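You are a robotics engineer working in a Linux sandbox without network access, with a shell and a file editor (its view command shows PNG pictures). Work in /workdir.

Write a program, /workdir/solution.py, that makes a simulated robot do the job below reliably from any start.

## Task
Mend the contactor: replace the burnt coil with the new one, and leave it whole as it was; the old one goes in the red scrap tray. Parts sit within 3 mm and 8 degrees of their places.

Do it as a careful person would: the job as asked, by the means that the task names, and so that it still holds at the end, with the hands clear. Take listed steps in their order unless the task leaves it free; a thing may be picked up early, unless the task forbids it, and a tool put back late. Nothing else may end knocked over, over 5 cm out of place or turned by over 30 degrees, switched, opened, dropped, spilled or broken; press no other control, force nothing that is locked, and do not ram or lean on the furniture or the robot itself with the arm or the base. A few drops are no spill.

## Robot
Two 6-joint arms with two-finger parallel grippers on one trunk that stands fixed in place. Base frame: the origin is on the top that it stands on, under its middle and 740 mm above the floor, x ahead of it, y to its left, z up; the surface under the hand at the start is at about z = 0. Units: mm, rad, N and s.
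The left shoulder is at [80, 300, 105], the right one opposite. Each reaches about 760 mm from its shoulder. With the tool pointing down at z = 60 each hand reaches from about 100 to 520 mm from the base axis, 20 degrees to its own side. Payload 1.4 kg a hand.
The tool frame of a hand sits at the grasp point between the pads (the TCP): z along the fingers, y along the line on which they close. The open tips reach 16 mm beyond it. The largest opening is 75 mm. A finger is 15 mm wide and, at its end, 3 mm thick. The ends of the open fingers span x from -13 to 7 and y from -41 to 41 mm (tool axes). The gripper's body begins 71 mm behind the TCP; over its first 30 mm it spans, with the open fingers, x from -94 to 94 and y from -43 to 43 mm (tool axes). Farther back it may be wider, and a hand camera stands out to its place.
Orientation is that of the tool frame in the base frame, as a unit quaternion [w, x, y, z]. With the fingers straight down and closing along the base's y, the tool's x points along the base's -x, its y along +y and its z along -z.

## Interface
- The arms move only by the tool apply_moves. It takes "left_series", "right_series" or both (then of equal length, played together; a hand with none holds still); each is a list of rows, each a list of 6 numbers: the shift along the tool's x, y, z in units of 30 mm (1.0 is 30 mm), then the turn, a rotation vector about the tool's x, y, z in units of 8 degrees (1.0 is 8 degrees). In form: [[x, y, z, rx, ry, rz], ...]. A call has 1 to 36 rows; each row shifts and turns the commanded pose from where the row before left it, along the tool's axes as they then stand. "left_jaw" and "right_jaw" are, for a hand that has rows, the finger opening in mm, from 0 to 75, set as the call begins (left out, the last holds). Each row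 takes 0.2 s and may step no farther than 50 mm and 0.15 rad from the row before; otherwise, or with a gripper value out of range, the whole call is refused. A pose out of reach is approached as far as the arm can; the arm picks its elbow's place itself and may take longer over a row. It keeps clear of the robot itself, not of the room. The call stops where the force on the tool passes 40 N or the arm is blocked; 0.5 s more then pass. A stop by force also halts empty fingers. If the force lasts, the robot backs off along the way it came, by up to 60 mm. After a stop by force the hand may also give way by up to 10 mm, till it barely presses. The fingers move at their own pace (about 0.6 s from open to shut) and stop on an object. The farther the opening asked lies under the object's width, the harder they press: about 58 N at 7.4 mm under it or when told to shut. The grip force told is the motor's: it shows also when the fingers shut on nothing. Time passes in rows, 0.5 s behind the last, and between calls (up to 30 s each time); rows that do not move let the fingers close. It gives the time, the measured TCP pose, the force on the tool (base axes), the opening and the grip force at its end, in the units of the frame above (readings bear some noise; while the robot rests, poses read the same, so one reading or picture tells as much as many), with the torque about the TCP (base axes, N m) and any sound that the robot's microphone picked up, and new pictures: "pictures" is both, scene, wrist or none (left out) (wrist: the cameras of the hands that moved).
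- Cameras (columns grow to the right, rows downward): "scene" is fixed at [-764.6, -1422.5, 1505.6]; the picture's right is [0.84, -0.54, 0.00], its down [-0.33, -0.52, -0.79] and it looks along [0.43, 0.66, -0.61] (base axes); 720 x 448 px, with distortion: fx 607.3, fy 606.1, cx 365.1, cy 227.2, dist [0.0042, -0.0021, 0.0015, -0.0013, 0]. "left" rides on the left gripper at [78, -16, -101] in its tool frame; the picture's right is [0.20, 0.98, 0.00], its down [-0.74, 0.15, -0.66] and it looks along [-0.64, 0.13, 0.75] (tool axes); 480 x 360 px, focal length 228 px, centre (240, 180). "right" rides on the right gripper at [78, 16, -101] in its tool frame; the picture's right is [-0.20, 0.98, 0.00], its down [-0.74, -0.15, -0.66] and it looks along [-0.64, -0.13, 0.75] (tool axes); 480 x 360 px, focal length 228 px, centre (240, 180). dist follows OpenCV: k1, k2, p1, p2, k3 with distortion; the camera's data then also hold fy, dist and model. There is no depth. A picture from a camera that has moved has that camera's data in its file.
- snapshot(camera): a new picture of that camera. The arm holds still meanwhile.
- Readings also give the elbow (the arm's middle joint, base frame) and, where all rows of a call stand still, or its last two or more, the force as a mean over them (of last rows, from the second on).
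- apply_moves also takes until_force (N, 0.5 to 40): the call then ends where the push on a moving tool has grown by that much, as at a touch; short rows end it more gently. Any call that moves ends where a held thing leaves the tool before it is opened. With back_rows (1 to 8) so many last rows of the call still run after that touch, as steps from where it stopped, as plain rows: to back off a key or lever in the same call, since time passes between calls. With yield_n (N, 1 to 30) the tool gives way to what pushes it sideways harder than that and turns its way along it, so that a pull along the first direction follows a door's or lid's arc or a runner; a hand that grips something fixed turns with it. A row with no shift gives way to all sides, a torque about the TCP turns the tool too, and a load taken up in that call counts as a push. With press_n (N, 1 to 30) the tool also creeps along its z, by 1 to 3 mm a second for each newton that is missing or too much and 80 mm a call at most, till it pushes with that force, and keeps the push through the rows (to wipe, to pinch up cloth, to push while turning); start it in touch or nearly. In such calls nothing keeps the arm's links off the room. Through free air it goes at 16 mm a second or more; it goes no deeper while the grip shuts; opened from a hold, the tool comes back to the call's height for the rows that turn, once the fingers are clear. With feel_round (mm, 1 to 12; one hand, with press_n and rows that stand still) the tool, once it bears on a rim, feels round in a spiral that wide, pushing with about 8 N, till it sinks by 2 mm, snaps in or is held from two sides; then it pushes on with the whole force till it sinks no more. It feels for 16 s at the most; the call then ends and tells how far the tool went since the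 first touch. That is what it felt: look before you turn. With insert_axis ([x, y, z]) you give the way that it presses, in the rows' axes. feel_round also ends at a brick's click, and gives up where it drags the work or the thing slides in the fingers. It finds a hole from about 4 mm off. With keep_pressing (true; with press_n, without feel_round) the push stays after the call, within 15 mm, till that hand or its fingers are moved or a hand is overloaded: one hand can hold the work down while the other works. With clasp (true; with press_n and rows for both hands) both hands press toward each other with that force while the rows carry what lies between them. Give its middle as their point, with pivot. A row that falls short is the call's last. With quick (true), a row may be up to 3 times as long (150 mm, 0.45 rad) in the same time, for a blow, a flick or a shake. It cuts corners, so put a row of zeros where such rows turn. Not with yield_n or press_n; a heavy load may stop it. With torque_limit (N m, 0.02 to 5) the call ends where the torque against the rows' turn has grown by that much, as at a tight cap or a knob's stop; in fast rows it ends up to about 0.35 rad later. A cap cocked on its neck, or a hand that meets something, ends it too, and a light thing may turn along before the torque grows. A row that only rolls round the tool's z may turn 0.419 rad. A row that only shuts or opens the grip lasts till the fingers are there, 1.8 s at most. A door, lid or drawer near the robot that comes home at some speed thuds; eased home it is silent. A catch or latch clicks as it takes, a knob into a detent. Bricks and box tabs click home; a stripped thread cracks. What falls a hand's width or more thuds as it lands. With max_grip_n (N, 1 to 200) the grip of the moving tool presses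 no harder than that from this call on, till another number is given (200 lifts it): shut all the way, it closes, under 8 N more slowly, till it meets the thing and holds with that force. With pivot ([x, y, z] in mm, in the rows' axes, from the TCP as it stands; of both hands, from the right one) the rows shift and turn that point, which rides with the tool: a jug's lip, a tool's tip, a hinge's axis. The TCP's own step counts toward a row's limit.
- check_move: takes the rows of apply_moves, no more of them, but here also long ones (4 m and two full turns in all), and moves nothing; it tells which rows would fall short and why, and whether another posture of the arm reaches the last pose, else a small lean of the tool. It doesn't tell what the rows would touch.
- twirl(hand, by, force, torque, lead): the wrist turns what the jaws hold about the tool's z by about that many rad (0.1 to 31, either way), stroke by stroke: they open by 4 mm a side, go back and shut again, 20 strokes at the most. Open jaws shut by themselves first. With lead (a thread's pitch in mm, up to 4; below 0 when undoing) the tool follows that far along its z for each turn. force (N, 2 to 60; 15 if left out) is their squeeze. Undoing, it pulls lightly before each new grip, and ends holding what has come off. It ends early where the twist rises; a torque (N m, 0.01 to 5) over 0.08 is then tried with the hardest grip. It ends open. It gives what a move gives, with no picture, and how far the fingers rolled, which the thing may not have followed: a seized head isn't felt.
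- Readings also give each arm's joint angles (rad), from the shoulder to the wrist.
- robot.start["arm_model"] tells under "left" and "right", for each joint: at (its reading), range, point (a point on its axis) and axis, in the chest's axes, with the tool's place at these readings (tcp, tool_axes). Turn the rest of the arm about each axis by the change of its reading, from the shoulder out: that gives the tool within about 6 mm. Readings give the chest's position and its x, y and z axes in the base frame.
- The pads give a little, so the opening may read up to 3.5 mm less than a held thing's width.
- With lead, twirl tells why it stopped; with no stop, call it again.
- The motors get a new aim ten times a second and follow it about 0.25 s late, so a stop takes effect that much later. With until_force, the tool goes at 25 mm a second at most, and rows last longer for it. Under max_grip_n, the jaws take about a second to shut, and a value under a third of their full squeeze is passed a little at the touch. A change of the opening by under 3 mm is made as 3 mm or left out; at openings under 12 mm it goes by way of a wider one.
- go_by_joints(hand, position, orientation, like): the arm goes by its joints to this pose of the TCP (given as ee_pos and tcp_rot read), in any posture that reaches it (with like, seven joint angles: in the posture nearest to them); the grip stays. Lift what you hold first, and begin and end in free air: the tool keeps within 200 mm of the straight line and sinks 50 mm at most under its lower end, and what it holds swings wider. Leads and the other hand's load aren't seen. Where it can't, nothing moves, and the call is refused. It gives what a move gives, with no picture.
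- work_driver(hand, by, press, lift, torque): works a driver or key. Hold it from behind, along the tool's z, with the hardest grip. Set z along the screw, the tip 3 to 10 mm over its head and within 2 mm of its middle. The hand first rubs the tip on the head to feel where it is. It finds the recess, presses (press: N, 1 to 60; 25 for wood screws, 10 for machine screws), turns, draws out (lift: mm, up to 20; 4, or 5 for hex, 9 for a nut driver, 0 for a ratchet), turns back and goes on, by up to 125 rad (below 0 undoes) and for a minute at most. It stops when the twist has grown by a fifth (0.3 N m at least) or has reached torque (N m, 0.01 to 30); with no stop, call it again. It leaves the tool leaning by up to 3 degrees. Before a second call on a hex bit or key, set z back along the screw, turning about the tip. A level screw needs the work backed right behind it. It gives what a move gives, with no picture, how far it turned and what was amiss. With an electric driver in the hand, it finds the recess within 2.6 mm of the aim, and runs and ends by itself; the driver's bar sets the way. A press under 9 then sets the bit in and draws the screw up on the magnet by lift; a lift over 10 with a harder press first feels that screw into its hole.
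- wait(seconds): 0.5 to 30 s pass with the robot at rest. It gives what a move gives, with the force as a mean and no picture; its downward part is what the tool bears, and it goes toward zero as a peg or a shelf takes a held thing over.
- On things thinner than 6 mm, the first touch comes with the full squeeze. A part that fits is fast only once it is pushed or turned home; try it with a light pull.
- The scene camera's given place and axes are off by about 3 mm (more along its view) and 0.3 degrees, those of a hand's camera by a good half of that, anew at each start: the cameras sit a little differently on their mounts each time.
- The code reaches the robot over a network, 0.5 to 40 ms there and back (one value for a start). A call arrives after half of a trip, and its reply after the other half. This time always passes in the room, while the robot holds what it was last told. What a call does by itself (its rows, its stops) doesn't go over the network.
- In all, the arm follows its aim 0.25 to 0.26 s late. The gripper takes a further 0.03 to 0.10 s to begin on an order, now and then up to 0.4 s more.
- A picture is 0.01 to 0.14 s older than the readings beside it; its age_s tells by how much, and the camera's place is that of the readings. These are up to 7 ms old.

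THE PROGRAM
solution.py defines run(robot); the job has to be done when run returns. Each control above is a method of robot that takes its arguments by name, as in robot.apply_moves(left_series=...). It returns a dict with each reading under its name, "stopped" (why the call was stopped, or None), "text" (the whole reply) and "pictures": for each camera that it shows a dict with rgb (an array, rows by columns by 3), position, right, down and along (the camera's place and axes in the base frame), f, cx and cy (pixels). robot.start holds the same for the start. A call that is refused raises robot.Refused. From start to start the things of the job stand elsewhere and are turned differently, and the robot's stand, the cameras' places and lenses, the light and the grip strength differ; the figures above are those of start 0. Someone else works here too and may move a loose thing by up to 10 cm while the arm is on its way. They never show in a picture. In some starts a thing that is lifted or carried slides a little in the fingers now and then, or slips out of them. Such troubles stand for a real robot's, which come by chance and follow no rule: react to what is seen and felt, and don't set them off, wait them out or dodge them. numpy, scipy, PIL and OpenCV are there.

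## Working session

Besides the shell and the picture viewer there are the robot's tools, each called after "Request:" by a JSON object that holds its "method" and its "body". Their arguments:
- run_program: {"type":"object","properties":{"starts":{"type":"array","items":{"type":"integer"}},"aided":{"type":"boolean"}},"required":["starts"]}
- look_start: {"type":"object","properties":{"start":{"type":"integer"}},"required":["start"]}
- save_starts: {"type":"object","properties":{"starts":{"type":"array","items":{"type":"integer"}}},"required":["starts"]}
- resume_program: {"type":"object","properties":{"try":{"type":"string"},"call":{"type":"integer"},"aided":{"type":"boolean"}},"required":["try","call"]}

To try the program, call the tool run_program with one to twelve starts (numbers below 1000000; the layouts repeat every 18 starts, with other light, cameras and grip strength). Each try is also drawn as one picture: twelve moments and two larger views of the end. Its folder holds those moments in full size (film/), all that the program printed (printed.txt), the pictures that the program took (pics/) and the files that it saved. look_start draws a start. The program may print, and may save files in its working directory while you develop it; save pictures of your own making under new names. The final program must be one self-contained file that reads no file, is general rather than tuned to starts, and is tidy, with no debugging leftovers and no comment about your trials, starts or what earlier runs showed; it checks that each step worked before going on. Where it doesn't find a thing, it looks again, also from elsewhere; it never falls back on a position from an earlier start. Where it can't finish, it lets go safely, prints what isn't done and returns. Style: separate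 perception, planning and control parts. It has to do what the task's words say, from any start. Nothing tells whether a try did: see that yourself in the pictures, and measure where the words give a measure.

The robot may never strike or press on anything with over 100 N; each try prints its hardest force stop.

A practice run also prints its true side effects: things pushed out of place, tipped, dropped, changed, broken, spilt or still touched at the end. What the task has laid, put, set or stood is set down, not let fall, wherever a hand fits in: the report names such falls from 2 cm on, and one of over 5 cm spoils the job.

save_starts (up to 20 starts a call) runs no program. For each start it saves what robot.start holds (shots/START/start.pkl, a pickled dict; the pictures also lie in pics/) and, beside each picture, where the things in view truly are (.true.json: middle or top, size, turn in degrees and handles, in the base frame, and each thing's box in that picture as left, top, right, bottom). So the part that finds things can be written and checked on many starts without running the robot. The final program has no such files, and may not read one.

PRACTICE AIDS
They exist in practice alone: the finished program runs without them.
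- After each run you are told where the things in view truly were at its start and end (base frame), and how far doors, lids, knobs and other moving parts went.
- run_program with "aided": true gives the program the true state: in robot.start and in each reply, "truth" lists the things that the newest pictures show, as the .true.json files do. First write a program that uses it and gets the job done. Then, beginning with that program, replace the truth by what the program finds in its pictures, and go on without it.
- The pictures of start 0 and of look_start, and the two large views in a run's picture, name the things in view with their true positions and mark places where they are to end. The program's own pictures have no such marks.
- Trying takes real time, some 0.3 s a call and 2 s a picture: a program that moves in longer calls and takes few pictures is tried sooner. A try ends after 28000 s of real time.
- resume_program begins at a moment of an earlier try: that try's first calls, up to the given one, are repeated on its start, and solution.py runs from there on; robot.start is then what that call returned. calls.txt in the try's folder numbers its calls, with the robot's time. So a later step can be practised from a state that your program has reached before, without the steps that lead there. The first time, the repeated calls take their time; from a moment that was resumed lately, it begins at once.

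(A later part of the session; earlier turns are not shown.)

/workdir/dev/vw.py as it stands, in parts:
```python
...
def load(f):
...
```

```bash
cd /workdir; cat src/4_control.py
```

```text
# =============================================================================
# Control
# =============================================================================

class Hand:
    """One arm and its gripper. Postures and poses are true ones, not the motors' readings."""

    FRICTION = np.radians([.26, .5, .5, .4, .4, .38])   # how far a command has to lead its joint
    LANDING = np.radians(.12)                           # how far off a joint comes to rest
    WEIGHTS = np.array([45, 45, 45, 1, 1, .4])          # what counts in a pose's error

    def __init__(self, robot, side, calibration):
        self.robot, self.side, self.calibration = robot, side, calibration
        self.arm = Kinematics(robot.start, side)
        self.heard = ''
        self._read(robot.start)
        self.mount = inv(self.arm.tool(self.reading)) @ reported_camera(robot.start['pictures'][side])
        self.command, self.friction, self.sag = self.reading.copy(), self.FRICTION.copy(), np.zeros(6)
        self.load, self.load_width = None, 0
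        self.load_pose = self.gripped_at = None   # in the tool frame: now, and at its last firm hold

    def _read(self, reply):
        self.reading = np.array(reply[f'{self.side}_joint angles'])[JOINTS]
        self.opening = reply[f'{self.side}_grip_width']
        self.squeeze = reply[f'{self.side}_finger_force']
        self.force = np.array(reply[f'{self.side}_force'])
        self.heard += str(reply.get('heard') or '')

    @property
    def joints(self):
        return self.reading + self.calibration.joint_errors(self.side)

    @property
    def pose(self):
        return self.arm.tool(self.joints)

    @property
    def held_pose(self):
        return self.pose @ self.load_pose

    @property
    def slipped(self):
        """Whether the part that it took has left the fingers."""
        return self.load is not None and self.opening < self.load_width - 5

    def bodies(self, slack, joints=None):
        """The arm, the gripper and what it holds, as they are or in another posture."""
        joints = self.joints if joints is None else joints
        tool = self.arm.tool(joints)
        bodies = [Body(self.arm.links(joints), slack=slack),
                  Body(gripper_shape(round(self.opening)), tool, slack)]
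        if self.load is not None:
            bodies.append(Body(SHAPES[self.load], tool @ self.load_pose, slack + 1))
        return bodies

    # ---- talking to the robot

    def _rows(self, commands):
        tools = self.arm.tool(np.array([self.command, *commands]))
        steps = inv(tools[:-1]) @ tools[1:]
        return np.c_[steps[:, :3, 3] / 30, rotvec(steps[:, :3, :3]) / np.radians(8)].tolist()

    def _paced(self, commands, pace):
        """Commands respaced into rows of at most pace mm, which start and end gently."""
        commands = np.array([self.command, *commands])
        rows = np.array(self._rows(commands[1:]))
        effort = np.maximum(np.linalg.norm(rows[:, :3], axis=1) * 30 / pace,
                            np.linalg.norm(rows[:, 3:], axis=1) * 1.3)
        marks = np.r_[0, np.cumsum(effort + 1e-9)]
        count = int(marks[-1]) + 3
        speeds = np.minimum(1, np.minimum(np.arange(count), np.arange(count)[::-1]) / 3 + 1 / 3)
        at = np.cumsum(speeds) / speeds.sum() * marks[-1]
        return np.transpose([np.interp(at, marks, joint) for joint in commands.T])

    def _send(self, commands, **options):
        """Play commands, row by row. Tells whether they ran to their end."""
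        commands = np.array([*commands, commands[-1]])
        for first in range(0, len(commands), 36):
            batch, before = commands[first:first + 36], self.reading
            try:
                reply = self.robot.apply_moves(**{f'{self.side}_series': self._rows(batch)}, **options)
            except self.robot.Refused as refusal:
                raise Trouble(f'a move was refused: {refusal}') from refusal
            self._read(reply)
            self.calibration.loosen(self.side, np.abs(self.reading - before))
            short = 'out of reach' in reply['text']
            self.command = self.reading if reply['stopped'] or short else batch[-1]
            if self.slipped:
                raise Trouble(f'the {self.load} slipped out of the fingers')
            if short:
                raise Trouble(f'the {self.side} arm cannot go where it should')
            if reply['stopped']:
                return False
        return True

    def can_follow(self, path):
        """Whether the robot finds nothing in the way of its arm along a path."""
        commands = path[np.linspace(0, len(path) - 1, min(len(path), 30)).astype(int)]
        rows = self._rows(commands - self.calibration.joint_errors(self.side))
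        return 'would fall short' not in self.robot.check_move(**{f'{self.side}_series': rows})['text']

    # ---- moving through free air

    def follow(self, path, pace):
        """Follow a path, leading each joint by its friction. Tells whether nothing stopped it."""
        path = np.array([self.reading, *path - self.calibration.joint_errors(self.side)])
        leads = [np.zeros(6)]
        for step in np.diff(path, axis=0):
            leads.append(np.clip(leads[-1] + 5 * step / self.friction, -1, 1))
        commands = path[1:] + self.sag + leads[1:] * self.friction
        if not self._send(self._paced(commands, pace)):
            return False
        turned = np.abs(self.reading - path[0])
        error = (path[-1] - self.reading).clip(-.01, .01) * (np.abs(leads[-1]) > .95) * (turned > .003)
        self.sag = self.sag + error * np.where(turned.max() > .15, .55, .3)
        self.friction = np.clip(self.friction + .12 * error * leads[-1],
                                .6 * self.FRICTION, 1.8 * self.FRICTION)
        return True

    def line(self, target):
        """The postures on the straight way to a tool pose."""
        start = self.pose
        twist = twist_between(start, target, start[:3, 3])
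        count = int(np.linalg.norm(twist[3:]) / 2 + np.linalg.norm(twist[:3]) / .02) + 1
        path, room = self.arm.solve(np.array(
            [twisted(start, twist * i / count, start[:3, 3]) for i in range(1, count + 1)]))
        if room.min() < 0:
            raise Trouble(f'the {self.side} arm does not reach there')
        return path

    def error(self, target):
        """The weighted twist to a tool pose, about the held part's foot or the grasp point."""
        point = (self.pose if self.load is None else self.held_pose)[:3, 3]
        return twist_between(self.pose, target, point) * self.WEIGHTS, point

    def miss(self, target):
        return np.linalg.norm(self.error(target)[0])

    def nudge(self, target):
        """Make a small correction with few joints, as each one that moves lands a little off."""
        (error, point), (_, points, axes) = self.error(target), self.arm.chain(self.joints)
        effects = (np.c_[axes, np.cross(axes, point - points)] * self.WEIGHTS).T
        choices = []
        for used in list(product((0, 1), repeat=6))[1:]:
            step = np.linalg.lstsq(effects * used, error, rcond=1e-6)[0]
            cost = np.sum((effects @ step - error) ** 2) + np.sum((self.LANDING * effects * used) ** 2)
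            choices.append((cost, step))
        step = min(choices, key=lambda choice: choice[0])[1]
        step = np.sign(step) * np.maximum(np.abs(step), 1.3 * self.LANDING) * (np.abs(step) > 1e-4)
        self.follow(self.joints + step[None], 6)

    def go(self, target, tolerance=2., pace=14):
        """Go straight to a tool pose, and correct till the readings agree."""
        for _ in range(4):
            if self.miss(target) < tolerance:
                break
            if self.miss(target) < 4:
                self.nudge(target)
            elif not self.follow(self.line(target), pace):
                raise Trouble(f'the {self.side} hand met something')

    def rise(self, tool, height, stride=200):
        """Draw back from a tool pose as far toward a height as the arm can, stride by stride."""
        start = np.linalg.norm(self.pose[:3, 3] - tool[:3, 3])
        while height > start and self.arm.solve(backed(tool, height))[1] < .02:
            height -= 5
        for back in np.linspace(start, height, int(np.ceil(max(0, height - start) / stride)) + 1)[1:]:
            self.go(backed(tool, back), 3 if stride < 50 else 6, 8 if stride < 50 else 14)

    # ---- moving in touch

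    def push(self, *offset):
        """Shift the command, whether or not the hand follows. Gives how far the hand has sunk."""
        height = self.pose[2, 3]
        command, room = self.arm.solve(upright(*offset) @ self.arm.tool(self.command))
        if room < 0:
            raise Trouble(f'the {self.side} arm does not reach there')
        if not self._send(self._paced([command], 6)):
            raise Trouble(f'the {self.side} hand met something hard')
        return height - self.pose[2, 3]

    def push_straight(self, step):
        """Push or pull harder by a step up, giving way to what pushes the hand sideways."""
        self.push(*(self.force[:2] / 2).clip(-2, 2), step)

    def feel_down(self, target):
        """Go down to a tool pose, in steps too short for the soft arm to press hard on anything.

        Tells whether the way was free."""
        for _ in range(16):
            steps = max(1, int(np.ceil((self.pose[2, 3] - target[2, 3]) / 16)))
            path, habits = np.array_split(self.line(target), steps)[0], (self.sag, self.friction)
            stopped = not self.follow(path, 5)
            lag = self.pose[2, 3] - self.arm.tool(path[-1])[2, 3]
            if stopped or lag > 4 and self.push(0, 0, -5) < 1.5:
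                self.sag, self.friction = habits
                return False
            if steps == 1:
                return True
        return False

    def set_down(self, target):
        """Go down to a tool pose, and on till the hand stays behind its command.

        Tells whether it does: what it holds then rests on something."""
        if not self.feel_down(target):
            return True
        lag = 0
        for _ in range(8):
            lag += 4 - self.push(0, 0, -4)
            if lag >= 5:
                return True
        return False

    def relax(self):
        """Stop pushing, and stay there."""
        self._send(self._paced([self.reading + self.sag], 6))

    # ---- the fingers

    def set_jaw(self, opening):
        self._send([self.command] * 3, **{f'{self.side}_jaw': float(opening)})

    def grasp(self, name, frame, width):
        """Close on a part at a pose, which that centres and squares between the pads."""
        self.set_jaw(width - 10)
        if abs(self.opening - width + 1) > 3.5 or self.squeeze < 8:
            raise Trouble(f'the fingers did not close on the {name}')
        held = inv(self.pose) @ frame
        across = held[:3, np.abs(held[1, :3]).argmax()]
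        square = np.r_[np.cross(across * np.sign(across[1]), (0, 1, 0)), 0, -held[1, 3], 0]
        self.load, self.load_width = name, self.opening
        self.load_pose = self.gripped_at = twisted(held, square, np.array([0, held[1, 3], 0]))

    def release(self):
        """Open the fingers. Gives the pose in which the part was left."""
        self.relax()
        frame, self.load = self.held_pose, None
        self.set_jaw(jaw_gap(self.load_width + 1))
        return frame
```

```bash
cd /workdir; cat src/5_job.py
```

```text
# =============================================================================
# The job
# =============================================================================

class Job:
    """Takes the contactor apart and puts it together again, checking each step.

    What comes next is always worked out from where things are, so it can go on after a trouble."""

    MOST_STEPS, MOST_TROUBLES = 70, 16

    def __init__(self, robot):
        self.robot, self.world = robot, World()
        self.hands = {side: Hand(robot, side, self.world.calibration) for side in HANDS}
        self.eyes = Eyes(robot, self.world, self.hands)
        self.planner = Planner(self.world, self.hands)
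        self.handled = None     # the loose part that fingers are round, and may have pushed
        self.stuck = False      # whether the hands have stayed where a trouble stopped them
        self.unchecked = False  # whether a trouble may have shifted something in the contactor
        self.put_off = set()    # lost things that can wait till the contactor is whole

    # ---- getting about

    def travel(self, hand, goal):
        if np.abs(goal - hand.joints).max() > .04:
            if not hand.follow(self.planner.route(hand, goal), 16 if hand.load else 28):
                raise Trouble(f'the {hand.side} hand met something')

    def carry(self, hand, frame):
        """Bring the held part to a pose."""
        goal, room = hand.arm.solve(frame @ inv(hand.load_pose))
        if room < 0:
            raise Trouble(f'the {hand.side} arm does not reach there')
        self.travel(hand, goal)

    def park(self, but=None):
        for hand in self.hands.values():
            if hand is not but:
                self.travel(hand, self.planner.rest(hand))

    def feasible(self, hand, *tools):
        """Whether the robot can take a hand through some tool poses, its other arm parked."""
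        self.park(but=hand)
        goals, room = hand.arm.solve(np.array(tools))
        try:
            legs = [self.planner.route(hand, goal, start)[4::4] if np.abs(goal - start).max() > .5
                    else [goal] for start, goal in zip([hand.joints, *goals], goals)]
        except Trouble:
            return False
        return room.min() > 0 and hand.can_follow(np.vstack(legs))

    # ---- finding things

    def survey(self):
        """Find the leaflet, the contactor, the tray and the new coil."""
        eyes, world, pictures = self.eyes, self.world, self.robot.start['pictures']
        world.lost = {name: upright(200) for name in ('scrap tray', 'new coil')}

        def views():
            return [eyes.view(name, picture) for name, picture in pictures.items()]

        eyes.find_leaflet(views())
        for inward in (.9, .3, 1.3):
            for hand in self.hands.values():
                self.travel(hand, self.planner.lookout(hand, inward))
            pictures = {name: eyes.picture(name) for name in pictures}
            if 'leaflet' not in world.loose:
                eyes.find_leaflet(views())
            if (world.contactor_found or eyes.find_contactor(views())) and 'leaflet' in world.loose:
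                break
        if not world.contactor_found:
            raise Trouble('the contactor is nowhere to be seen', 6)
        corrected = views()
        eyes.find_leaflet(corrected)
        for name in list(world.lost):
            eyes.find_standing(name, corrected, world.calibration.contactor[:3, 3], 420, least=1.5)

    def look_round(self, point, skip):
        """Views of a point: that of the scene camera, and those of a hand from two places."""
        views = []
        for hand, joints in self.planner.viewpoints(point)[skip:skip + 6]:
            if len(views) < 2 and self.feasible(hand, hand.arm.tool(joints)):
                self.travel(hand, joints)
                views.append(self.eyes.view(hand.side))
        return [self.eyes.view('scene'), *views[::-1]]

    def hunt(self, name):
        """Look for a lost thing: round where it was last, then all over the bench."""
        last = self.world.lost[name][:3, 3]
        points = [np.array([x, y, 0]) for x, y in product((90, 330), (-380, -130, 130, 380))]
        points.sort(key=lambda point: np.linalg.norm(point - last))
        for point, skip in [(last, 0), (last, 2), *((point, 0) for point in points)]:
            views = self.look_round(point, skip)
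            self.eyes.find_moved(views, point, 230)
            find = self.eyes.find_fallen if name in self.world.tumbled else self.eyes.find_standing
            if find(name, views, point, 220):
                return
        self.put_off |= {name} & {'burnt coil'}
        raise Trouble(f'the {name} is nowhere to be seen', 6)

    def look_at(self, hand, name, view=None):
        """See where a thing is now. Tells by how much that is off where it was taken to be."""
        before, view = self.world.pose(name), view or self.eyes.view(hand.side)
        if name in self.world.seated and not view.anchored:
            raise Trouble('the contactor does not show where it should')
        if not (self.eyes.sits if name in self.world.seated else self.eyes.find_again)(name, view):
            self.world.lose(name, before)
            raise Trouble(f'the {name} does not show where it should')
        if name == 'cover' and self.world.seated == MENDED and self.eyes.stem_is_missing(view):
            self.world.lose('contact carrier', self.world.seat('contact carrier'))
            raise Trouble('the contact carrier does not show in the cover')
        twist = twist_between(before, self.world.pose(name), before[:3, 3])
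        return np.linalg.norm(twist * (60, 60, 60, 1, 1, 1))

    # ---- taking a part

    def choose(self, name, place):
        """The best plan for a part that the robot can follow, and the tool pose that it begins at."""
        frame, source = self.world.pose(name), self.world.place_of(name)
        for _ in range(12):
            plans = self.planner.transfers(name, place)
            if not plans:
                break
            _, hand, grip, target, goal = plans[0]
            there, back = (self.planner.dip(name, at, grip, where)
                           for at, where in ((frame, source), (target, goal)))
            if self.feasible(hand, *there, *back):
                return plans[0], there[0]
            if np.abs(hand.joints - self.planner.rest(hand)).max() < .2:
                self.planner.refuse(hand, back[1] if self.feasible(hand, *there) else there[1])
            self.park()
        if name in self.world.loose:
            self.world.lose(name, frame)
        raise Trouble(f'no hand can take the {name} to the {place}', 3)

    def approach(self, name, place):
        """Bring the best hand, open, over a part, wherever that is by then. Gives the plan."""
        for _ in range(5):
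            plan, start = self.choose(name, place)
            hand, astray = plan.hand, self.world.astray(name)
            if abs(hand.opening - jaw_gap(plan.grip.width)) > 3:
                hand.set_jaw(jaw_gap(plan.grip.width))
            self.travel(hand, hand.arm.solve(start)[0])
            if self.look_at(hand, name) < (9 if astray else 20) and self.world.astray(name) == astray:
                grip = self.world.pose(name) @ plan.grip.pose
                if self.feasible(hand, grip):
                    return plan
                self.planner.refuse(hand, grip)
        raise Trouble(f'the {name} does not stay in one place')

    def take(self, name, place):
        """Pick a part up, ready for its way to a place. Gives the plan."""
        plan = self.approach(name, place)
        hand, source = plan.hand, self.world.place_of(name)

        def tool(back=0):
            return backed(self.world.pose(name) @ plan.grip.pose, back)

        clear = open_height(name, self.world.pose(name), tool())
        hand.go(tool(min(clear, hand.pose[2, 3] - tool()[2, 3])), 3)
        self.handled = name if name in self.world.loose else None
        for back in (clear - 18, 0) if self.world.astray(name) else (0,):
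            if not hand.feel_down(tool(back)):
                raise Trouble(f'the fingers met something on their way round the {name}')
            view = self.eyes.view(hand.side)
            if self.handled and not self.eyes.refine(name, view):
                raise Trouble(f'the {name} does not show between the fingers')
            hand.go(tool(back), 1.6)
        frame, start = self.world.pose(name), tool()
        lift = self.planner.lift(name, frame, source)
        hand.grasp(name, frame, plan.grip.width)
        if name == 'cover' and source == 'contactor':
            self.unsnap(hand)
        self.handled = None
        self.world.forget(name)
        self.eyes.witnesses.pop(name, None)
        hand.rise(start, lift, 200 if source == 'bench' else 25)
        self.eyes.measure_held(hand, self.eyes.view(hand.side))
        hand.rise(hand.pose, self.planner.escape(hand))
        return plan

    def unsnap(self, hand):
        """Pull the cover up, harder and harder, till its catches let go."""
        height, hand.heard = hand.pose[2, 3], ''
        for _ in range(18):
            hand.push_straight(4)
            if 'pop' in hand.heard or hand.pose[2, 3] > height + 10:
                return
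            if hand.force[2] < -34:
                break
        hand.release()
        raise Trouble('the cover does not come off')

    # ---- putting a part down

    def put_down(self, hand, target, place):
        """Set the held part down on the bench or in the tray, and see that it stands there."""
        name, lift = hand.load, self.planner.lift(hand.load, target, place)
        self.carry(hand, raised(target, lift))
        view = self.eyes.view(hand.side)
        seen = self.eyes.measure_held(hand, view)
        if place == 'bench':
            self.check_spot(view, name, target)
        else:
            target = self.check_tray(hand, view) @ target
        tool = target @ inv(hand.load_pose)
        hand.go(raised(tool, min(lift, max(20, hand.pose[2, 3] - tool[2, 3]))), 4)
        if not hand.set_down(raised(tool, 3)) or hand.pose[2, 3] > tool[2, 3] + (10 if seen else 28):
            self.world.shunned.append(target[:3, 3])
            raise Trouble(f'the {name} did not come to rest on the {place}')
        self.world.put(name, SHAPES[name].settled(hand.release(), SHAPES[name].levels(target)[0]))
        self.handled = name
        hand.rise(hand.pose, max(lift, open_height(name, target, hand.pose)))
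        self.look_at(hand, name)
        self.handled = None

    def check_spot(self, view, name, target):
        """See that nothing has been moved to where a part is to be set down."""
        if len(self.world.shunned) < 4 and not self.eyes.bare(view, name, target):
            self.world.shunned.append(target[:3, 3])
            self.eyes.find_moved([view, self.eyes.view('scene')], target[:3, 3], 300)
            raise Trouble(f'the place for the {name} is not free')

    def check_tray(self, hand, view):
        """See that the tray is about where it was. Gives the shift to where it shows now."""
        before = self.world.pose('scrap tray')
        self.look_at(hand, 'scrap tray', view)
        now = self.world.pose('scrap tray')
        if np.linalg.norm((now - before)[:2, 3]) > 25 or abs(now[:3, 0] @ before[:3, 0]) < .96:
            raise Trouble('the scrap tray has been moved')
        return upright(*(now - before)[:3, 3])

    def line_up(self, hand, aim, height, tolerance):
        """Bring the held part over a pose in its seat's frame, by what the camera shows of both."""
        for _ in range(7):
            view = self.eyes.view(hand.side)
            if not self.eyes.measure_held(hand, view):
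                raise Trouble(f'the {hand.load} does not show in the fingers')
            if not view.anchored and tolerance < 2:
                raise Trouble(f'the seat of the {hand.load} does not show')
            level = np.clip(self.offset(hand)[2], height - 1.5, height + 3)
            goal = raised(self.world.seat(hand.load) @ aim, level) @ inv(hand.load_pose)
            if hand.miss(goal) < tolerance:
                return
            if hand.miss(goal) < 4:
                hand.nudge(goal)
            else:
                hand.go(goal, 3)
            tolerance *= 1.1

    def offset(self, hand):
        """Where the held part is in its seat's frame."""
        return (inv(self.world.seat(hand.load)) @ hand.held_pose)[:3, 3]

    def sink(self, hand, aim, height):
        """Lower the held part to a height over its seat, or into it. Tells whether it got there."""
        tool = raised(self.world.seat(hand.load) @ aim, max(height, 2)) @ inv(hand.load_pose)
        if not height:
            hand.set_down(tool)
        elif hand.feel_down(tool):
            return True
        self.eyes.measure_held(hand, self.eyes.view(hand.side))
        if self.offset(hand)[2] > height + 3.8:
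            return False
        return bool(height) or hand.load != 'cover' or self.snap(hand)

    def peek(self, hand, height):
        """Look at the contactor from beside it, before the held part comes to hide it."""
        near = np.copysign(80, self.offset(hand)[1])
        for side in (near, -near):
            frame = self.world.seat(hand.load) @ upright(0, side, height)
            if self.feasible(hand, frame @ inv(hand.load_pose)):
                self.carry(hand, frame)
                self.eyes.measure_held(hand, self.eyes.view(hand.side))
                return

    def fit_in(self, hand, target):
        """Seat the held part in the contactor, and see that it sits there.

        Where it hangs on a rim, it is lifted and tried again a little to one side. If that does
        not help, the part under it is suspected."""
        name, gates, misses = hand.load, PARTS[hand.load].gates, []
        turn = upright(yaw=np.pi * ((inv(self.world.seat(name)) @ target)[0, 0] < 0))
        if name == 'cover':
            self.peek(hand, gates[0] + 3)
        self.carry(hand, raised(self.world.seat(name) @ turn, gates[0] + 3))
        hand.heard = ''
        for gate, below in zip(gates, (*gates[1:], 0)):
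            while True:
                aim = upright(*likeliest_seat(misses)) @ turn
                self.line_up(hand, aim, gate, 2.5 if gate == gates[0] else .9)
                if self.sink(hand, aim, below):
                    break
                misses.append(self.offset(hand))
                if len(misses) == 14:
                    self.world.tumbled.update(self.world.seated[-1:])
                    raise Trouble(f'the {name} does not go into its seat')
                hand.relax()
                hand.go(raised(hand.pose, max(3, gate + 1 - misses[-1][2])), 2.5, 8)
        frame = hand.release()
        self.world.seated += (name,)
        self.world.tumbled.discard(name)
        hand.rise(hand.pose, open_height(name, frame, hand.pose))
        self.look_at(hand, name)

    def snap(self, hand):
        """Press the cover down, harder and harder. Tells whether its catches took."""
        for _ in range(18):
            taken = 'snap' in hand.heard or 'click' in hand.heard
            hand.push_straight(-4)
            if taken or np.linalg.norm(hand.force) > 31:
                break
        return 'snap' in hand.heard or 'click' in hand.heard

    def bring(self, name, place):
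        plan = self.take(name, place)
        if plan.place == 'contactor':
            self.fit_in(plan.hand, plan.target)
        else:
            self.put_down(plan.hand, plan.target, plan.place)

    # ---- after a trouble

    def back_off(self, hand):
        """Take stock of what a hand holds, and draw it up out of whatever it is in."""
        if hand.slipped:
            self.world.lose(hand.load, hand.held_pose)
            hand.load = None
        hand.relax()
        if hand.load:
            self.world.forget(hand.load)
            hand.rise(hand.pose, self.planner.escape(hand), 25)
        else:
            if hand.squeeze > 5:
                hand.set_jaw(jaw_gap(hand.opening))
            hand.rise(hand.pose, 160 - hand.pose[2, 3])

    def unload(self, hand):
        """Put down what a hand holds, to take it afresh from there."""
        self.eyes.measure_held(hand, self.eyes.view(hand.side))
        for plan in self.planner.unloadings(hand):
            tool = plan.target @ plan.grip.pose
            lift = self.planner.lift(hand.load, plan.target, plan.place)
            if self.feasible(hand, raised(tool, lift), tool):
                return self.put_down(hand, plan.target, plan.place)
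        raise Trouble(f'there is no place for the {hand.load}')

    def recover(self):
        if self.handled in self.world.loose:
            self.world.lose(self.handled, self.world.loose[self.handled])
        self.handled = None
        for hand in self.hands.values():
            self.back_off(hand)
        self.stuck = False

    # ---- the whole

    def steps_left(self):
        """The parts that still have to be brought somewhere, in order, each with its place."""
        seated = self.world.seated
        sound = [part == due and part not in self.world.tumbled for part, due in zip(seated, MENDED)]
        right = [*sound, False].index(False)
        steps = [(name, 'bench') for name in seated[right:][::-1] if name != 'burnt coil']
        scrap = [('burnt coil', 'scrap tray')] * (not self.world.in_tray('burnt coil'))
        fill = [(name, 'contactor') for name in MENDED[right:]]
        return steps + (fill + scrap if 'burnt coil' in self.world.lost else scrap + fill)

    def advance(self):
        """Do what comes next. Tells whether anything was left to do."""
        world = self.world
        laden = [hand for hand in self.hands.values() if hand.load]
        missed = [name for name in world.lost if name not in self.put_off or world.seated == MENDED]
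        strays = [name for name in world.loose if world.astray(name)
                  and not (name == 'burnt coil' and world.in_tray(name))]
        if self.stuck:
            self.recover()
        elif not world.contactor_found:
            self.survey()
        elif laden:
            self.unload(laden[0])
        elif missed:
            self.hunt(missed[0])
        elif strays:
            top = max(strays, key=lambda name: SHAPES[name].levels(world.pose(name))[0])
            self.bring(top, 'scrap tray' if top == 'burnt coil' else 'bench')
        elif self.unchecked and 'new coil' in world.seated:
            self.approach(world.seated[-1], 'bench')
            self.unchecked = False
        elif self.steps_left():
            self.unchecked = False
            self.bring(*self.steps_left()[0])
        else:
            self.park()
            return False
        return True

    def work(self):
        """Do the job. Tells whether it is done."""
        troubles = 0
        for _ in range(self.MOST_STEPS):
            try:
                if not self.advance():
                    return True
            except Trouble as trouble:
                print(f'Trouble: {trouble}.')
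                troubles += trouble.weight
                self.stuck = self.unchecked = True
                self.planner.whim = min(troubles - 1, 4)
                if troubles >= self.MOST_TROUBLES:
                    break
        return False

    def let_go(self):
        """Leave off: set down what is held, at worst right where it is, and take the hands away."""
        with suppress(Trouble):
            self.recover()
        for hand in self.hands.values():
            with suppress(Trouble):
                if hand.load:
                    self.unload(hand)
            with suppress(Trouble):
                if hand.load:
                    hand.set_down(raised(hand.pose, -SHAPES[hand.load].levels(hand.held_pose)[0]))
                    hand.release()
            with suppress(Trouble):
                self.back_off(hand)
                self.travel(hand, self.planner.rest(hand))


def run(robot):
    job = Job(robot)
    if job.work():
        print('Done: the new coil is in, the contactor is whole, the burnt coil is in the scrap tray.')
    else:
        job.let_go()
        print('Not done:', '; '.join(f'{name} to the {place}' for name, place in job.steps_left()))
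```

```bash
cd /workdir; ls; ls shots | head -50; ls dev; cat dev/ed.py; cat dev/huntck.py; python - <<'E'
import json,glob
for s in range(18):
    for f in sorted(glob.glob(f'shots/{s}/pics/*scene*.true.json')):
        d=json.load(open(f))
        th=d if isinstance(d,list) else d.get('things',d)
        print(s,[(t['name'],[round(v) for v in t.get('middle',t.get('top'))],t.get('turn')) for t in th if t['name'] not in ('contactor cover','contact carrier','steel armature','burnt coil','new coil')])
E
```

```text
dev
pics
runs
shots
solution.py
src
start0
0
1
10
11
12
13
14
15
16
17
18
19
2
20
21
22
23
24
25
26
27
28
29
3
30
31
32
33
34
35
36
37
38
39
4
40
41
42
43
44
45
46
47
48
49
5
50
51
52
53
__pycache__
anchortest.py
ar
build.sh
core.py
core_025.py
core_026.py
cover_test.py
crop.py
dims.txt
drops.json
dry.py
ed.py
endck.py
exp1.py
exp_feel.py
exp_mast.py
exp_self.py
exp_slip.py
fallcheck.py
gather.py
grid.py
heights.py
heldcheck.py
hooks.py
huntck.py
kin.py
lg
lib.py
mont.py
old
ov.py
probe_old.py
raw.py
routeck.py
seatstats.py
shim.py
show.py
solution_shim.py
startcheck.py
state.py
stem.py
steval.py
steval2.py
steval3.py
stpose_a.pkl
stpose_n.pkl
strows_a.pkl
strows_n.pkl
stset.pkl
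stset.py
stshow.py
sttest.py
sttest2.py
t.py
t2.py
t3.py
tr.py
tru.py
vis.py
vw.py
G,P,L,C,J=['/workdir/src/'+n for n in ('1_geometry.py','2_perception.py','3_planning.py','4_control.py','5_job.py')]
H='/workdir/dev/hooks.py'
def sub(p,a,b,n=1):
    s=open(p).read(); assert s.count(a)>=1,(p,a); assert n!=1 or s.count(a)==1,(p,a,s.count(a)); open(p,'w').write(s.replace(a,b))
def span(p,a,b,new):
    s=open(p).read(); assert s.count(a)==1,(a,s.count(a)); i=s.index(a); j=s.index(b,i+1) if b else len(s); open(p,'w').write(s[:i]+new+s[j:])
"""replay the first look of every hunt in some runs"""
import pickle,sys,glob,re,time,numpy as np
import core as c, vw
from core import *
np.set_printoptions(precision=1,suppress=True,linewidth=200)
_loc=Search.locate; last=[]
def loc(*a,**k):
    r=_loc(*a,**k); last[:]=[r]; return r
Search.locate=loc
for d in sorted(f for g in sys.argv[1:] for f in glob.glob('/workdir/runs/'+g)):
    L=open(d+'/log.txt').read().split('\n'); cnt=0
    for i,l in enumerate(L):
        m=re.match(r'\[ *(\d+) .*> hunt (.*)',l)
        if not m: continue
        n0,name=int(m[1]),m[2].strip(); cnt+=1
        if cnt>3: break
        fs=[f for f in sorted(glob.glob(d+'/vw/*.pkl'),key=lambda f:int(f.split('/')[-1].split('_')[0])) if int(f.split('/')[-1].split('_')[0])>n0]
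        k=[j for j,f in enumerate(fs) if 'scene' in f][0]; fs=fs[:k+1]
        V=[vw.load(f) for f in fs]; w=V[-1][1]; views=[V[-1][0]]+[v[0] for v in V[:-1]][::-1]; truth={}
        for v in V: truth.update(v[3])
        C=pickle.load(open(fs[-1],'rb'))['C']; e=Eyes(None,w,{}); point=w.lost[name][:3,3]; t0=time.time()
        def err(n):
            t=truth.get(vw.NAMES.get(n,n))
            if not t or n not in w.loose: return '?'
            return f"{np.linalg.norm(apply(inv(w.calibration.contactor)@w.loose[n],SHAPES[n].centre)-apply(inv(C),np.array(t['centre']))):.0f}"+(f" tilt {np.degrees(slant(w.loose[n])):.0f}/{t.get('tilt')}" if n==name else '')
        before={n:err(n) for n in w.loose if n!='leaflet'}
        e.find_moved(views,point,230)
        ok=(e.find_fallen if name in w.tumbled else e.find_standing)(name,views,point,220)
        print(d[14:],n0,name,ok,f'm{last[0].merit:.1f} q{last[0].match.quality:.2f}','err',err(name),'|',*[f'{n[-7:]} {b}>{err(n)}' for n,b in before.items() if b!=err(n)],f'{time.time()-t0:.0f}s',flush=True)Traceback (most recent call last):
  File "<stdin>", line 6, in <module>
TypeError: 'NoneType' object is not iterable
```

```bash
cd /workdir; cat dev/shim.py dev/hooks.py; cat dev/endck.py
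```

```text
"""development wrapper: logs calls, estimates against the truth, and overlays"""
import sys,time,pickle,traceback,os,functools
sys.path.insert(0,'/workdir/dev')
import numpy as np, cv2
import core as c, show
np.set_printoptions(precision=2,suppress=True,linewidth=200)
NAMES={'cover':'contactor cover','armature':'steel armature','scrap tray':'red scrap tray','leaflet':'contactor leaflet'}
class S: C=None; log=None; n=0; t=0; truth={}; pic=0; job=None; depth=0; draw=True
def log(*a):
    print(f'[{S.n:3d} t{S.t:6.1f}]','  '*S.depth,*a,file=S.log,flush=True)
def save_state():
    j=S.job
    if j is None: return
    os.makedirs('st',exist_ok=True)
    pickle.dump((j.world,{k:{a:b for a,b in vars(h).items() if a!='robot'} for k,h in j.hands.items()}),open(f'st/{S.n}.pkl','wb'))
def load_job(robot,run,n):
    S.log=open('log.txt','w'); install(); S.n=n; robot=Robot(robot)
    world,hands=pickle.load(open(f'/workdir/runs/{run}/st/{n}.pkl','rb'))
    j=c.Job.__new__(c.Job); j.robot,j.world,j.hands=robot,world,{}
    for k,d in hands.items():
        h=c.Hand.__new__(c.Hand); h.gripped_at=d['load_pose']; vars(h).update(d); h.robot=robot; j.hands[k]=h
    j.eyes=c.Eyes(robot,world,j.hands); j.planner=c.Planner(world,j.hands); S.job=j
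    j.handled,j.stuck,j.unchecked,j.put_off=None,False,False,set()
    for k,val in vars(c.World()).items():
        if not hasattr(world,k): setattr(world,k,val)
    return j
class Robot:
    def __init__(s,r):
        s.r=r; s.start=r.start; s.Refused=r.Refused; s.note(r.start)
    def note(s,rep):
        if 'time' in rep: S.t=rep['time']
        for t in rep.get('truth') or []:
            if 'centre' in t: S.truth[t['name']]=(S.n,t)
            if 'centre' in t and S.C is None and t['name']=='contactor cover' and abs(t['centre'][2]-70)<1: S.C=c.upright(*t['centre'][:2],0,np.radians(t['yaw']+90))
    def __getattr__(s,name):
        f=getattr(s.r,name)
        def g(**k):
            save_state(); S.n+=1
            try: rep=f(**k)
            except s.r.Refused as e:
                log('REFUSED',name,e); raise
            s.note(rep)
            if name=='apply_moves':
                h='left' if 'left_series' in k else 'right'; rows=np.array(k[h+'_series'])
                opts={a:b for a,b in k.items() if 'series' not in a}
                log(f'move {h} {len(rows)}r d={rows[:,:3].sum(0)*30} {opts or ""} -> {np.array(rep[h+"_ee_pos"])} F{np.array(rep[h+"_force"])} w{rep[h+"_grip_width"]} g{rep[h+"_finger_force"]}',
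                    ('HEARD '+str(rep['heard'])) if rep.get('heard') else '', ('STOP '+str(rep['stopped'])) if rep['stopped'] else '', 'REACH' if 'out of reach' in rep['text'] else '')
            elif name=='check_move':
                if 'short' in rep['text']: log('check',rep['text'][:300])
            elif name=='snapshot':
                cam=k['camera']; S.pic=S.n
                log('snapshot',cam)
            else: log(name,k,rep.get('text','')[:200])
            return rep
        return g
def err(name,T):
    t=S.truth.get(NAMES.get(name,name))
    if not t or t[0]<S.pic: return ''
    t=t[1]; true=np.array(t['centre']); yaw=t['yaw']
    if S.C is not None and S.job is not None and S.job.world.contactor_found:
        T=c.inv(S.job.world.calibration.contactor)@T; true=c.apply(c.inv(S.C),true); yaw-=np.degrees(c.heading(S.C))
    ctr=c.apply(T,c.SHAPES[name].centre)
    dy=(np.degrees(c.heading(T))-yaw-90+45)%90-45
    return f'ERR {(ctr-true).round(1)} yaw {dy:.1f}'
def desc(T):
    return f'{T[:3,3]} yaw {np.degrees(c.heading(T)):.1f} tilt {np.degrees(np.arccos(min(1,abs(T[2,2])))):.1f}'
def overlay(tag,view,items):
    if not S.draw: return
    os.makedirs('ov',exist_ok=True)
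    cv2.imwrite(f'ov/{S.n:03d}_{tag.replace(" ","_")}.jpg',show.draw(view,items,2),[cv2.IMWRITE_JPEG_QUALITY,88])
def hook(cls,name,after=None,before=False):
    f=getattr(cls,name)
    @functools.wraps(f)
    def g(self,*a,**k):
        if before:
            log('>',name,*[x for x in a if isinstance(x,(str,int,float))],*[x.side for x in a if isinstance(x,c.Hand)]); S.depth+=1
        try: r=f(self,*a,**k)
        except c.Trouble as e:
            if before and not getattr(e,'logged',0): log('TROUBLE',repr(e)); e.logged=1
            raise
        finally:
            if before: S.depth-=1
        if after: after(self,r,*a,**k)
        return r
    setattr(cls,name,g)
def install():
    exec(open('/workdir/dev/hooks.py').read(),globals())
def run(robot):
    S.log=open('log.txt','w'); install(); t0=time.process_time()
    try: c.run(Robot(robot))
    except Exception:
        tb=traceback.format_exc(); log(tb); print(tb.strip().split('\n')[-1])
    print(f'calls {S.n} time {S.t:.0f} cpu {time.process_time()-t0:.0f}')
for _n in [n for n,v in vars(c.Job).items() if callable(v) and not n.startswith('_') and n not in('steps_left','offset','advance','work')]:
    hook(c.Job,_n,before=True)
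for _n in ('go','feel_down','set_down','grasp','release','rise'):
    if hasattr(c.Hand,_n): hook(c.Hand,_n,before=True)
_track=c.track
def track(view,shape,guess,doubt,others=(),*a,**k):
    m=_track(view,shape,guess,doubt,others,*a,**k); S.last=(view,shape,guess,m,others); return m
c.track=track
_upd=c.Calibration.update
def upd(self,J,tw,match):
    noise=c.inv(match.information+c.inv(c.scatter(1,300)))*1.3/match.quality**3+c.scatter(.0008,.12)
    mah=tw@np.linalg.solve(J@self.covariance@J.T+noise,tw)
    r=_upd(self,J,tw,match); S.upd=(tw,f'{r} mah {mah:.0f}/{300*match.quality**3+match.support/20:.0f} q0={match.quality:.2f}'); return r
c.Calibration.update=upd
def a_view(self,view,name,picture=None):
    w=self.world
    if w.contactor_found:
        b=w.contactor(); m=c.fit(view,b.shape,b.pose,c.scatter(.001,.1),w.bodies('contactor'),(1.5,))
        tw,ok=getattr(S,'upd',None) or (np.zeros(6),None); S.upd=None
        log(f'view {name} anchored={view.anchored} q={m.quality:.2f} n={m.support:.0f} innov {np.degrees(tw[:3])} {tw[3:]} {ok} C={desc(b.pose)}')
        overlay('view_'+name,view,[(b.shape,b.pose,w.bodies('contactor'))])
hook(c.Eyes,'view',a_view)
_locate=c.Search.locate
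def locate(self,seeds,hints=(),known=None):
    t0=time.process_time(); s=_locate(self,seeds,hints,known); shape=self.shape
    name=([n for n,v in c.SHAPES.items() if v is shape]+['contactor'])[0]
    r=np.ptp(seeds[:,0,3])/2; kind='fallen' if self.terrain else 'standing'
    log(f'locate {name} {kind} r{r:.0f} merit {s.merit:.1f} score {s.score:.2f} q {s.match.quality:.2f} n {s.match.support:.0f} {desc(s.match.pose)} up {s.match.pose[2,:3]}',err(name,s.match.pose) if name in c.SHAPES else '',f'{time.process_time()-t0:.1f}s')
    if s.merit>0: overlay(f'loc_{name}_{r:.0f}',self.views[-1],[(shape,s.match.pose,self.bodies)])
    return s
c.Search.locate=locate
_held=c.Eyes.measure_held
def measure_held(self,hand,view):
    before=hand.held_pose; g0=hand.gripped_at; r=_held(self,hand,view); shape=c.SHAPES[hand.load]
    _,_,_,m,others=S.last; T=hand.held_pose; slid='SLID' if hand.gripped_at is not g0 else ''; tw=c.twist_between(before,T,c.apply(before,shape.centre))
    rel=c.inv(self.world.calibration.contactor)@T
    log(f'held {hand.load} {r}{slid} q {m.quality:.2f} n {m.support:.0f} change {np.degrees(tw[:3])} {tw[3:]} rel {rel[:3,3]} {np.degrees(c.rotvec(rel[:3,:3]))}',err(hand.load,T))
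    keep=view.blockers; view.blockers=[b for b in keep if b.shape is not shape]
    overlay('held_'+hand.load,view,[(shape,T,others)]); view.blockers=keep
    return r
c.Eyes.measure_held=measure_held
def a_seated(self,r,name,view,*a,**k):
    view,shape,guess,m,others=S.last; rel=c.inv(guess)@m.pose
    log(f'sits {name} {r} q {m.quality:.2f} n {m.support:.0f} rel {rel[:3,3]} {np.degrees(c.rotvec(rel[:3,:3]))}',err(name,m.pose))
    overlay('seated_'+name,view,[(shape,m.pose,others)])
hook(c.Eyes,'sits',a_seated)
def a_refine(self,r,name,view):
    view,shape,guess,m,others=S.last; rel=c.inv(guess)@m.pose
    log(f'refine {name} q {m.quality:.2f} n {m.support:.0f} rel {rel[:3,3]} {np.degrees(c.rotvec(rel[:3,:3]))}',err(name,m.pose))
    overlay('refine_'+name,view,[(shape,m.pose,others)])
hook(c.Eyes,'refine',a_refine)
def a_bare(self,r,view,name,frame):
    shape=c.SHAPES[name]
    points=c.apply(frame,c.lattice(shape.low-15,shape.high+15,7))*(1,1,0)
    pixels=view.project(points[view.sees(points,self.world.bodies())])[0]
    column,row=pixels.round().astype(int).T
    log(f'bare {r} {(view.odds[c.BENCH,row,column]<-1.8).sum()}/{len(pixels)} of {len(points)}')
hook(c.Eyes,'bare',a_bare)
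def _plans(label):
    def wrap(f):
        def g(self,*a):
            t0=time.process_time(); plans=f(self,*a)
            log(f'{label} {[x for x in a if isinstance(x,str)]} {len(plans)} plans {time.process_time()-t0:.1f}s')
            for p in plans[:2]:
                log(f'  plan cost {p.cost:.1f} {p.hand.side} w{p.grip.width:.0f} grip-tilt {np.degrees(np.pi-c.slant(p.grip.pose)):.0f} {p.place} target {desc(p.target)}')
            return plans
        return g
    return wrap
c.Planner.transfers=_plans('transfers')(c.Planner.transfers)
c.Planner.unloadings=_plans('unloadings')(c.Planner.unloadings)
def a_feas(self,r,*a):
    if not r: log('NOT feasible')
hook(c.Job,'feasible',a_feas)
S.moves=[]
_send=c.Hand._send
def send(self,commands,**o):
    r0,c0=self.reading.copy(),self.command.copy()
    try: return _send(self,commands,**o)
    finally:
        S.moves.append(dict(n=S.n,side=self.side,r0=r0,c0=c0,cmds=np.array(commands),c1=self.command.copy(),r1=self.reading.copy(),opt=o,load=self.load,fr=getattr(self,'friction',np.zeros((2,6))).copy()))
        pickle.dump(S.moves,open('moves.pkl','wb'))
c.Hand._send=send
def a_init(self,r,*a): S.job=self
hook(c.Job,'__init__',a_init)
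for _n in ('nudge',): hook(c.Hand,_n,before=True)
_View=c.View.__init__
def vinit(self,picture,camera,blockers,*a):
    _View(self,picture,camera,blockers,*a); self.picture=picture
c.View.__init__=vinit
def keep_view(self,view,name,picture=None):
    os.makedirs('vw',exist_ok=True)
    pic={k:v for k,v in view.picture.items() if k!='rgb'}; pic['png']=cv2.imencode('.png',np.asarray(view.picture['rgb']))[1]
    pickle.dump(dict(pic=pic,camera=view.camera,blockers=[(np.array(b.shape.planes),b.shape.materials,b.pose,b.slack,[n for n,v in c.SHAPES.items() if v is b.shape]) for b in view.blockers],doubt=view.doubt,anchored=view.anchored,world=self.world,
        truth={k:t for k,(n,t) in S.truth.items() if n>=S.pic},gripped={k:h.gripped_at for k,h in self.hands.items()},C=S.C,hands={k:(h.pose,h.opening,h.load,h.load_pose) for k,h in self.hands.items()}),open(f'vw/{S.n:03d}_{name}.pkl','wb'))
hook(c.Eyes,'view',keep_view)

# ---- drops let in on purpose, for practice (dev/drops.json: {"start key": [[part, nth carrying call, share], ...]})
import json
_inner=c.Hand._send
S.drops=None; S.count={}
def dropping(self,commands,**o):
    if S.drops is None:
        S.drops=[]
        if os.path.exists('/workdir/dev/drops.json'):
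            cfg=json.load(open('/workdir/dev/drops.json'))
            rng=np.random.default_rng([cfg['seed'],int(abs(self.robot.start['pictures']['scene']['position'][0])*1000)])
            for _ in range(cfg['count']):
                S.drops.append([str(rng.choice(list(c.PARTS),p=cfg['p'])),int(rng.integers(1,3)),rng.random()])
            log('DROPS',S.drops)
    job=S.job
    if self.load and getattr(S,'carrying',0) and len(commands)>4 and not o:
        S.count[self.load]=S.count.get(self.load,0)+1
        for d in S.drops:
            if d[0]==self.load and d[1]<=S.count[self.load]:
                S.drops.remove(d); k=max(1,int(len(commands)*d[2]))
                _inner(self,commands[:k])
                log('INJECT drop',self.load,desc(self.held_pose))
                name,self.load=self.load,None
                _inner(self,[self.command]*3,**{f'{self.side}_jaw':float(min(75,self.load_width+12))})
                w=self.load_width; self.load=name
                return _inner(self,[self.command]*3,**{f'{self.side}_jaw':float(max(0,w-10))})
    return _inner(self,commands,**o)
c.Hand._send=dropping
_carry=c.Job.carry
def carry(self,*a):
    S.carrying=1
    try: return _carry(self,*a)
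    finally: S.carrying=0
c.Job.carry=carry
"""true end state of runs, from the last truth seen for each part"""
import pickle,sys,glob,numpy as np
import core as c
from core import *
Z={'new coil':46,'steel armature':67,'contact carrier':91,'contactor cover':70}
for d in sorted((f for g in sys.argv[1:] for f in glob.glob('/workdir/runs/'+g)),key=lambda d:(d[:17],int(d.split('start')[1]))):
    T={}
    for f in sorted(glob.glob(d+'/vw/*.pkl'),key=lambda f:int(f.split('/')[-1].split('_')[0])):
        x=pickle.load(open(f,'rb')); T.update(x['truth']); C=x['C']
    bad=[]
    for n,z in Z.items():
        t=T.get(n)
        if not t: bad.append(n+' ?'); continue
        p=apply(inv(C),np.array(t['centre']))-(0,0,z)
        if np.linalg.norm(p)>3.2 or t.get('tilt',0)>7: bad.append(f"{n} {p.round()} tilt {t.get('tilt')}")
    P=open(d+'/printed.txt').read().split('\n')
    print(d[14:],'DONE' if any(l.startswith('Done') for l in P) else 'NOT DONE',bad,'burnt z',T.get('burnt coil',{}).get('centre',[0,0,0])[2],sum('Trouble' in l for l in P),'troubles',sum('slipped' in l for l in P),'slips')
```

```bash
cd /workdir; ls shots/0 shots/0/pics; cat shots/0/pics/*scene*.true.json | head -c 2500; echo; python - <<'E'
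import json,glob
for s in range(18):
    seen={}
    for f in sorted(glob.glob(f'shots/{s}/pics/*.true.json')):
        d=json.load(open(f))
        th=d if isinstance(d,list) else d.get('things',d)
        for t in th: seen[t['name']]=t
    print(s,[(n,[round(v) for v in t.get('centre',[0])],t.get('yaw')) for n,t in seen.items() if n not in ('contact carrier','steel armature','burnt coil','new coil')])
E
```

```text
shots/0:
pics
start.pkl

shots/0/pics:
000_left.json
000_left.png
000_left.true.json
000_right.json
000_right.png
000_right.true.json
000_scene.json
000_scene.png
000_scene.true.json
{"time_s": 0.0, "things": [{"name": "new coil", "centre": [80.0, 145.0, 15.0], "size": [46.0, 38.0, 30.0], "yaw": 36.0, "tilt": 0, "foot_top_z": [0.0, 30.0], "box": [323, 244, 335, 258]}, {"name": "contactor cover", "centre": [300.0, 50.0, 70.0], "size": [58.0, 100.0, 88.0], "yaw": -90.0, "tilt": 0, "foot_top_z": [26.0, 114.0], "box": [374, 220, 405, 252]}, {"name": "red scrap tray", "top": [320.0, -220.0, 3.0], "size": [112.0, 142.0], "yaw": -90.0}, {"name": "red scrap tray", "centre": [320.0, -220.0, 20.0], "size": [120.0, 150.0, 40.0], "yaw": -90.0, "tilt": 0, "foot_top_z": [0.0, 40.0], "box": [414, 262, 464, 304]}, {"name": "contactor leaflet", "centre": [512.0, -45.0, 133.0], "size": [420.0, 193.0, 265.0], "yaw": -89.0, "tilt": 0, "foot_top_z": [0.0, 265.0], "box": [397, 157, 503, 281]}, {"name": "parts box", "centre": [620.0, -420.0, 25.0], "size": [110.0, 80.0, 50.0], "yaw": -96.0, "tilt": 0, "foot_top_z": [0.0, 50.0], "box": [519, 265, 559, 300]}]}
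0 [('contactor cover', [300, 50, 70], -90.0), ('red scrap tray', [320, -220, 20], -90.0), ('contactor leaflet', [512, -45, 133], -89.0), ('parts box', [620, -420, 25], -96.0)]
1 [('contactor cover', [300, 50, 70], -90.0), ('red scrap tray', [320, -220, 20], -90.0), ('contactor leaflet', [544, 97, 133], -91.0), ('parts box', [620, -420, 25], -96.0)]
2 [('contactor cover', [350, 100, 70], -90.0), ('red scrap tray', [370, -170, 20], -90.0), ('contactor leaflet', [580, 220, 133], -96.0), ('parts box', [670, -370, 25], -96.0)]
3 [('contactor cover', [300, 50, 70], -90.0), ('red scrap tray', [320, -220, 20], -90.0), ('parts box', [620, -420, 25], -96.0), ('contactor leaflet', [535, -32, 133], -86.0)]
4 [('contactor cover', [250, -100, 70], -90.0), ('red scrap tray', [270, -370, 20], -90.0), ('contactor leaflet', [497, -126, 133], -89.0), ('parts box', [570, -570, 25], -96.0)]
5 [('contactor cover', [300, -150, 70], -90.0), ('red scrap tray', [320, -420, 20], -90.0), ('contactor leaflet', [529, -67, 133], -84.0), ('parts box', [620, -620, 25], -96.0)]
6 [('contactor cover', [300, 50, 70], -90.0), ('red scrap tray', [320, -220, 20], -90.0), ('parts box', [620, -420, 25], -96.0), ('contactor leaflet', [543, 8, 133], -84.0)]
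7 [('contactor cover', [200, -50, 70], -90.0), ('red scrap tray', [220, -320, 20], -90.0), ('contactor leaflet', [461, -98, 133], -93.0), ('parts box', [520, -520, 25], -96.0), ('spray bottle', [730, 50, 255], 90.0), ('duct cover', [820, 300, 123], 90.0)]
8 [('contactor cover', [247, -106, 70], -45.0), ('red scrap tray', [453, -283, 20], -45.0), ('spray bottle', [552, 339, 255], 135.0), ('duct cover', [438, 580, 123], 135.0), ('contactor leaflet', [467, 36, 133], -43.0), ('spray bottle trigger', [577, 313, 345], None), ('parts box', [806, -212, 25], -51.0)]
9 [('contactor cover', [300, 50, 70], -90.0), ('red scrap tray', [320, -220, 20], -90.0), ('contactor leaflet', [543, 134, 133], -97.0), ('parts box', [620, -420, 25], -96.0)]
10 [('contactor cover', [300, 50, 70], -90.0), ('red scrap tray', [320, -220, 20], -90.0), ('contactor leaflet', [557, 70, 133], -94.0), ('parts box', [620, -420, 25], -96.0)]
11 [('contactor cover', [200, -200, 70], -90.0), ('red scrap tray', [220, -470, 20], -90.0), ('contactor leaflet', [455, -173, 133], -91.0), ('parts box', [520, -670, 25], -96.0), ('duct cover', [820, 150, 123], 90.0)]
12 [('contactor cover', [200, -100, 70], -90.0), ('red scrap tray', [220, -370, 20], -90.0), ('contactor leaflet', [419, -66, 133], -98.0), ('parts box', [520, -570, 25], -96.0), ('duct cover', [820, 250, 123], 90.0)]
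13 [('contactor cover', [300, 50, 70], -90.0), ('red scrap tray', [320, -220, 20], -90.0), ('contactor leaflet', [540, 126, 133], -100.0), ('parts box', [620, -420, 25], -96.0)]
14 [('contactor cover', [283, -71, 70], -45.0), ('red scrap tray', [488, -247, 20], -45.0), ('contactor leaflet', [468, 84, 133], -44.0), ('duct cover', [474, 615, 123], 135.0), ('insulated screwdriver', [799, 332, 133], 147.0)]
15 [('contactor cover', [200, -200, 70], -90.0), ('red scrap tray', [220, -470, 20], -90.0), ('contactor leaflet', [432, -140, 133], -94.0), ('parts box', [520, -670, 25], -96.0), ('duct cover', [820, 150, 123], 90.0)]
16 [('contactor cover', [200, -100, 70], -90.0), ('red scrap tray', [220, -370, 20], -90.0), ('contactor leaflet', [461, -54, 133], -93.0), ('parts box', [520, -570, 25], -96.0), ('duct cover', [820, 250, 123], 90.0)]
17 [('contactor cover', [212, -71, 70], -45.0), ('red scrap tray', [417, -247, 20], -45.0), ('spray bottle', [516, 375, 255], 135.0), ('contactor leaflet', [448, 49, 133], -46.0), ('spray bottle trigger', [542, 349, 345], None), ('duct cover', [403, 615, 123], 135.0), ('parts box', [771, -177, 25], -51.0)]
```

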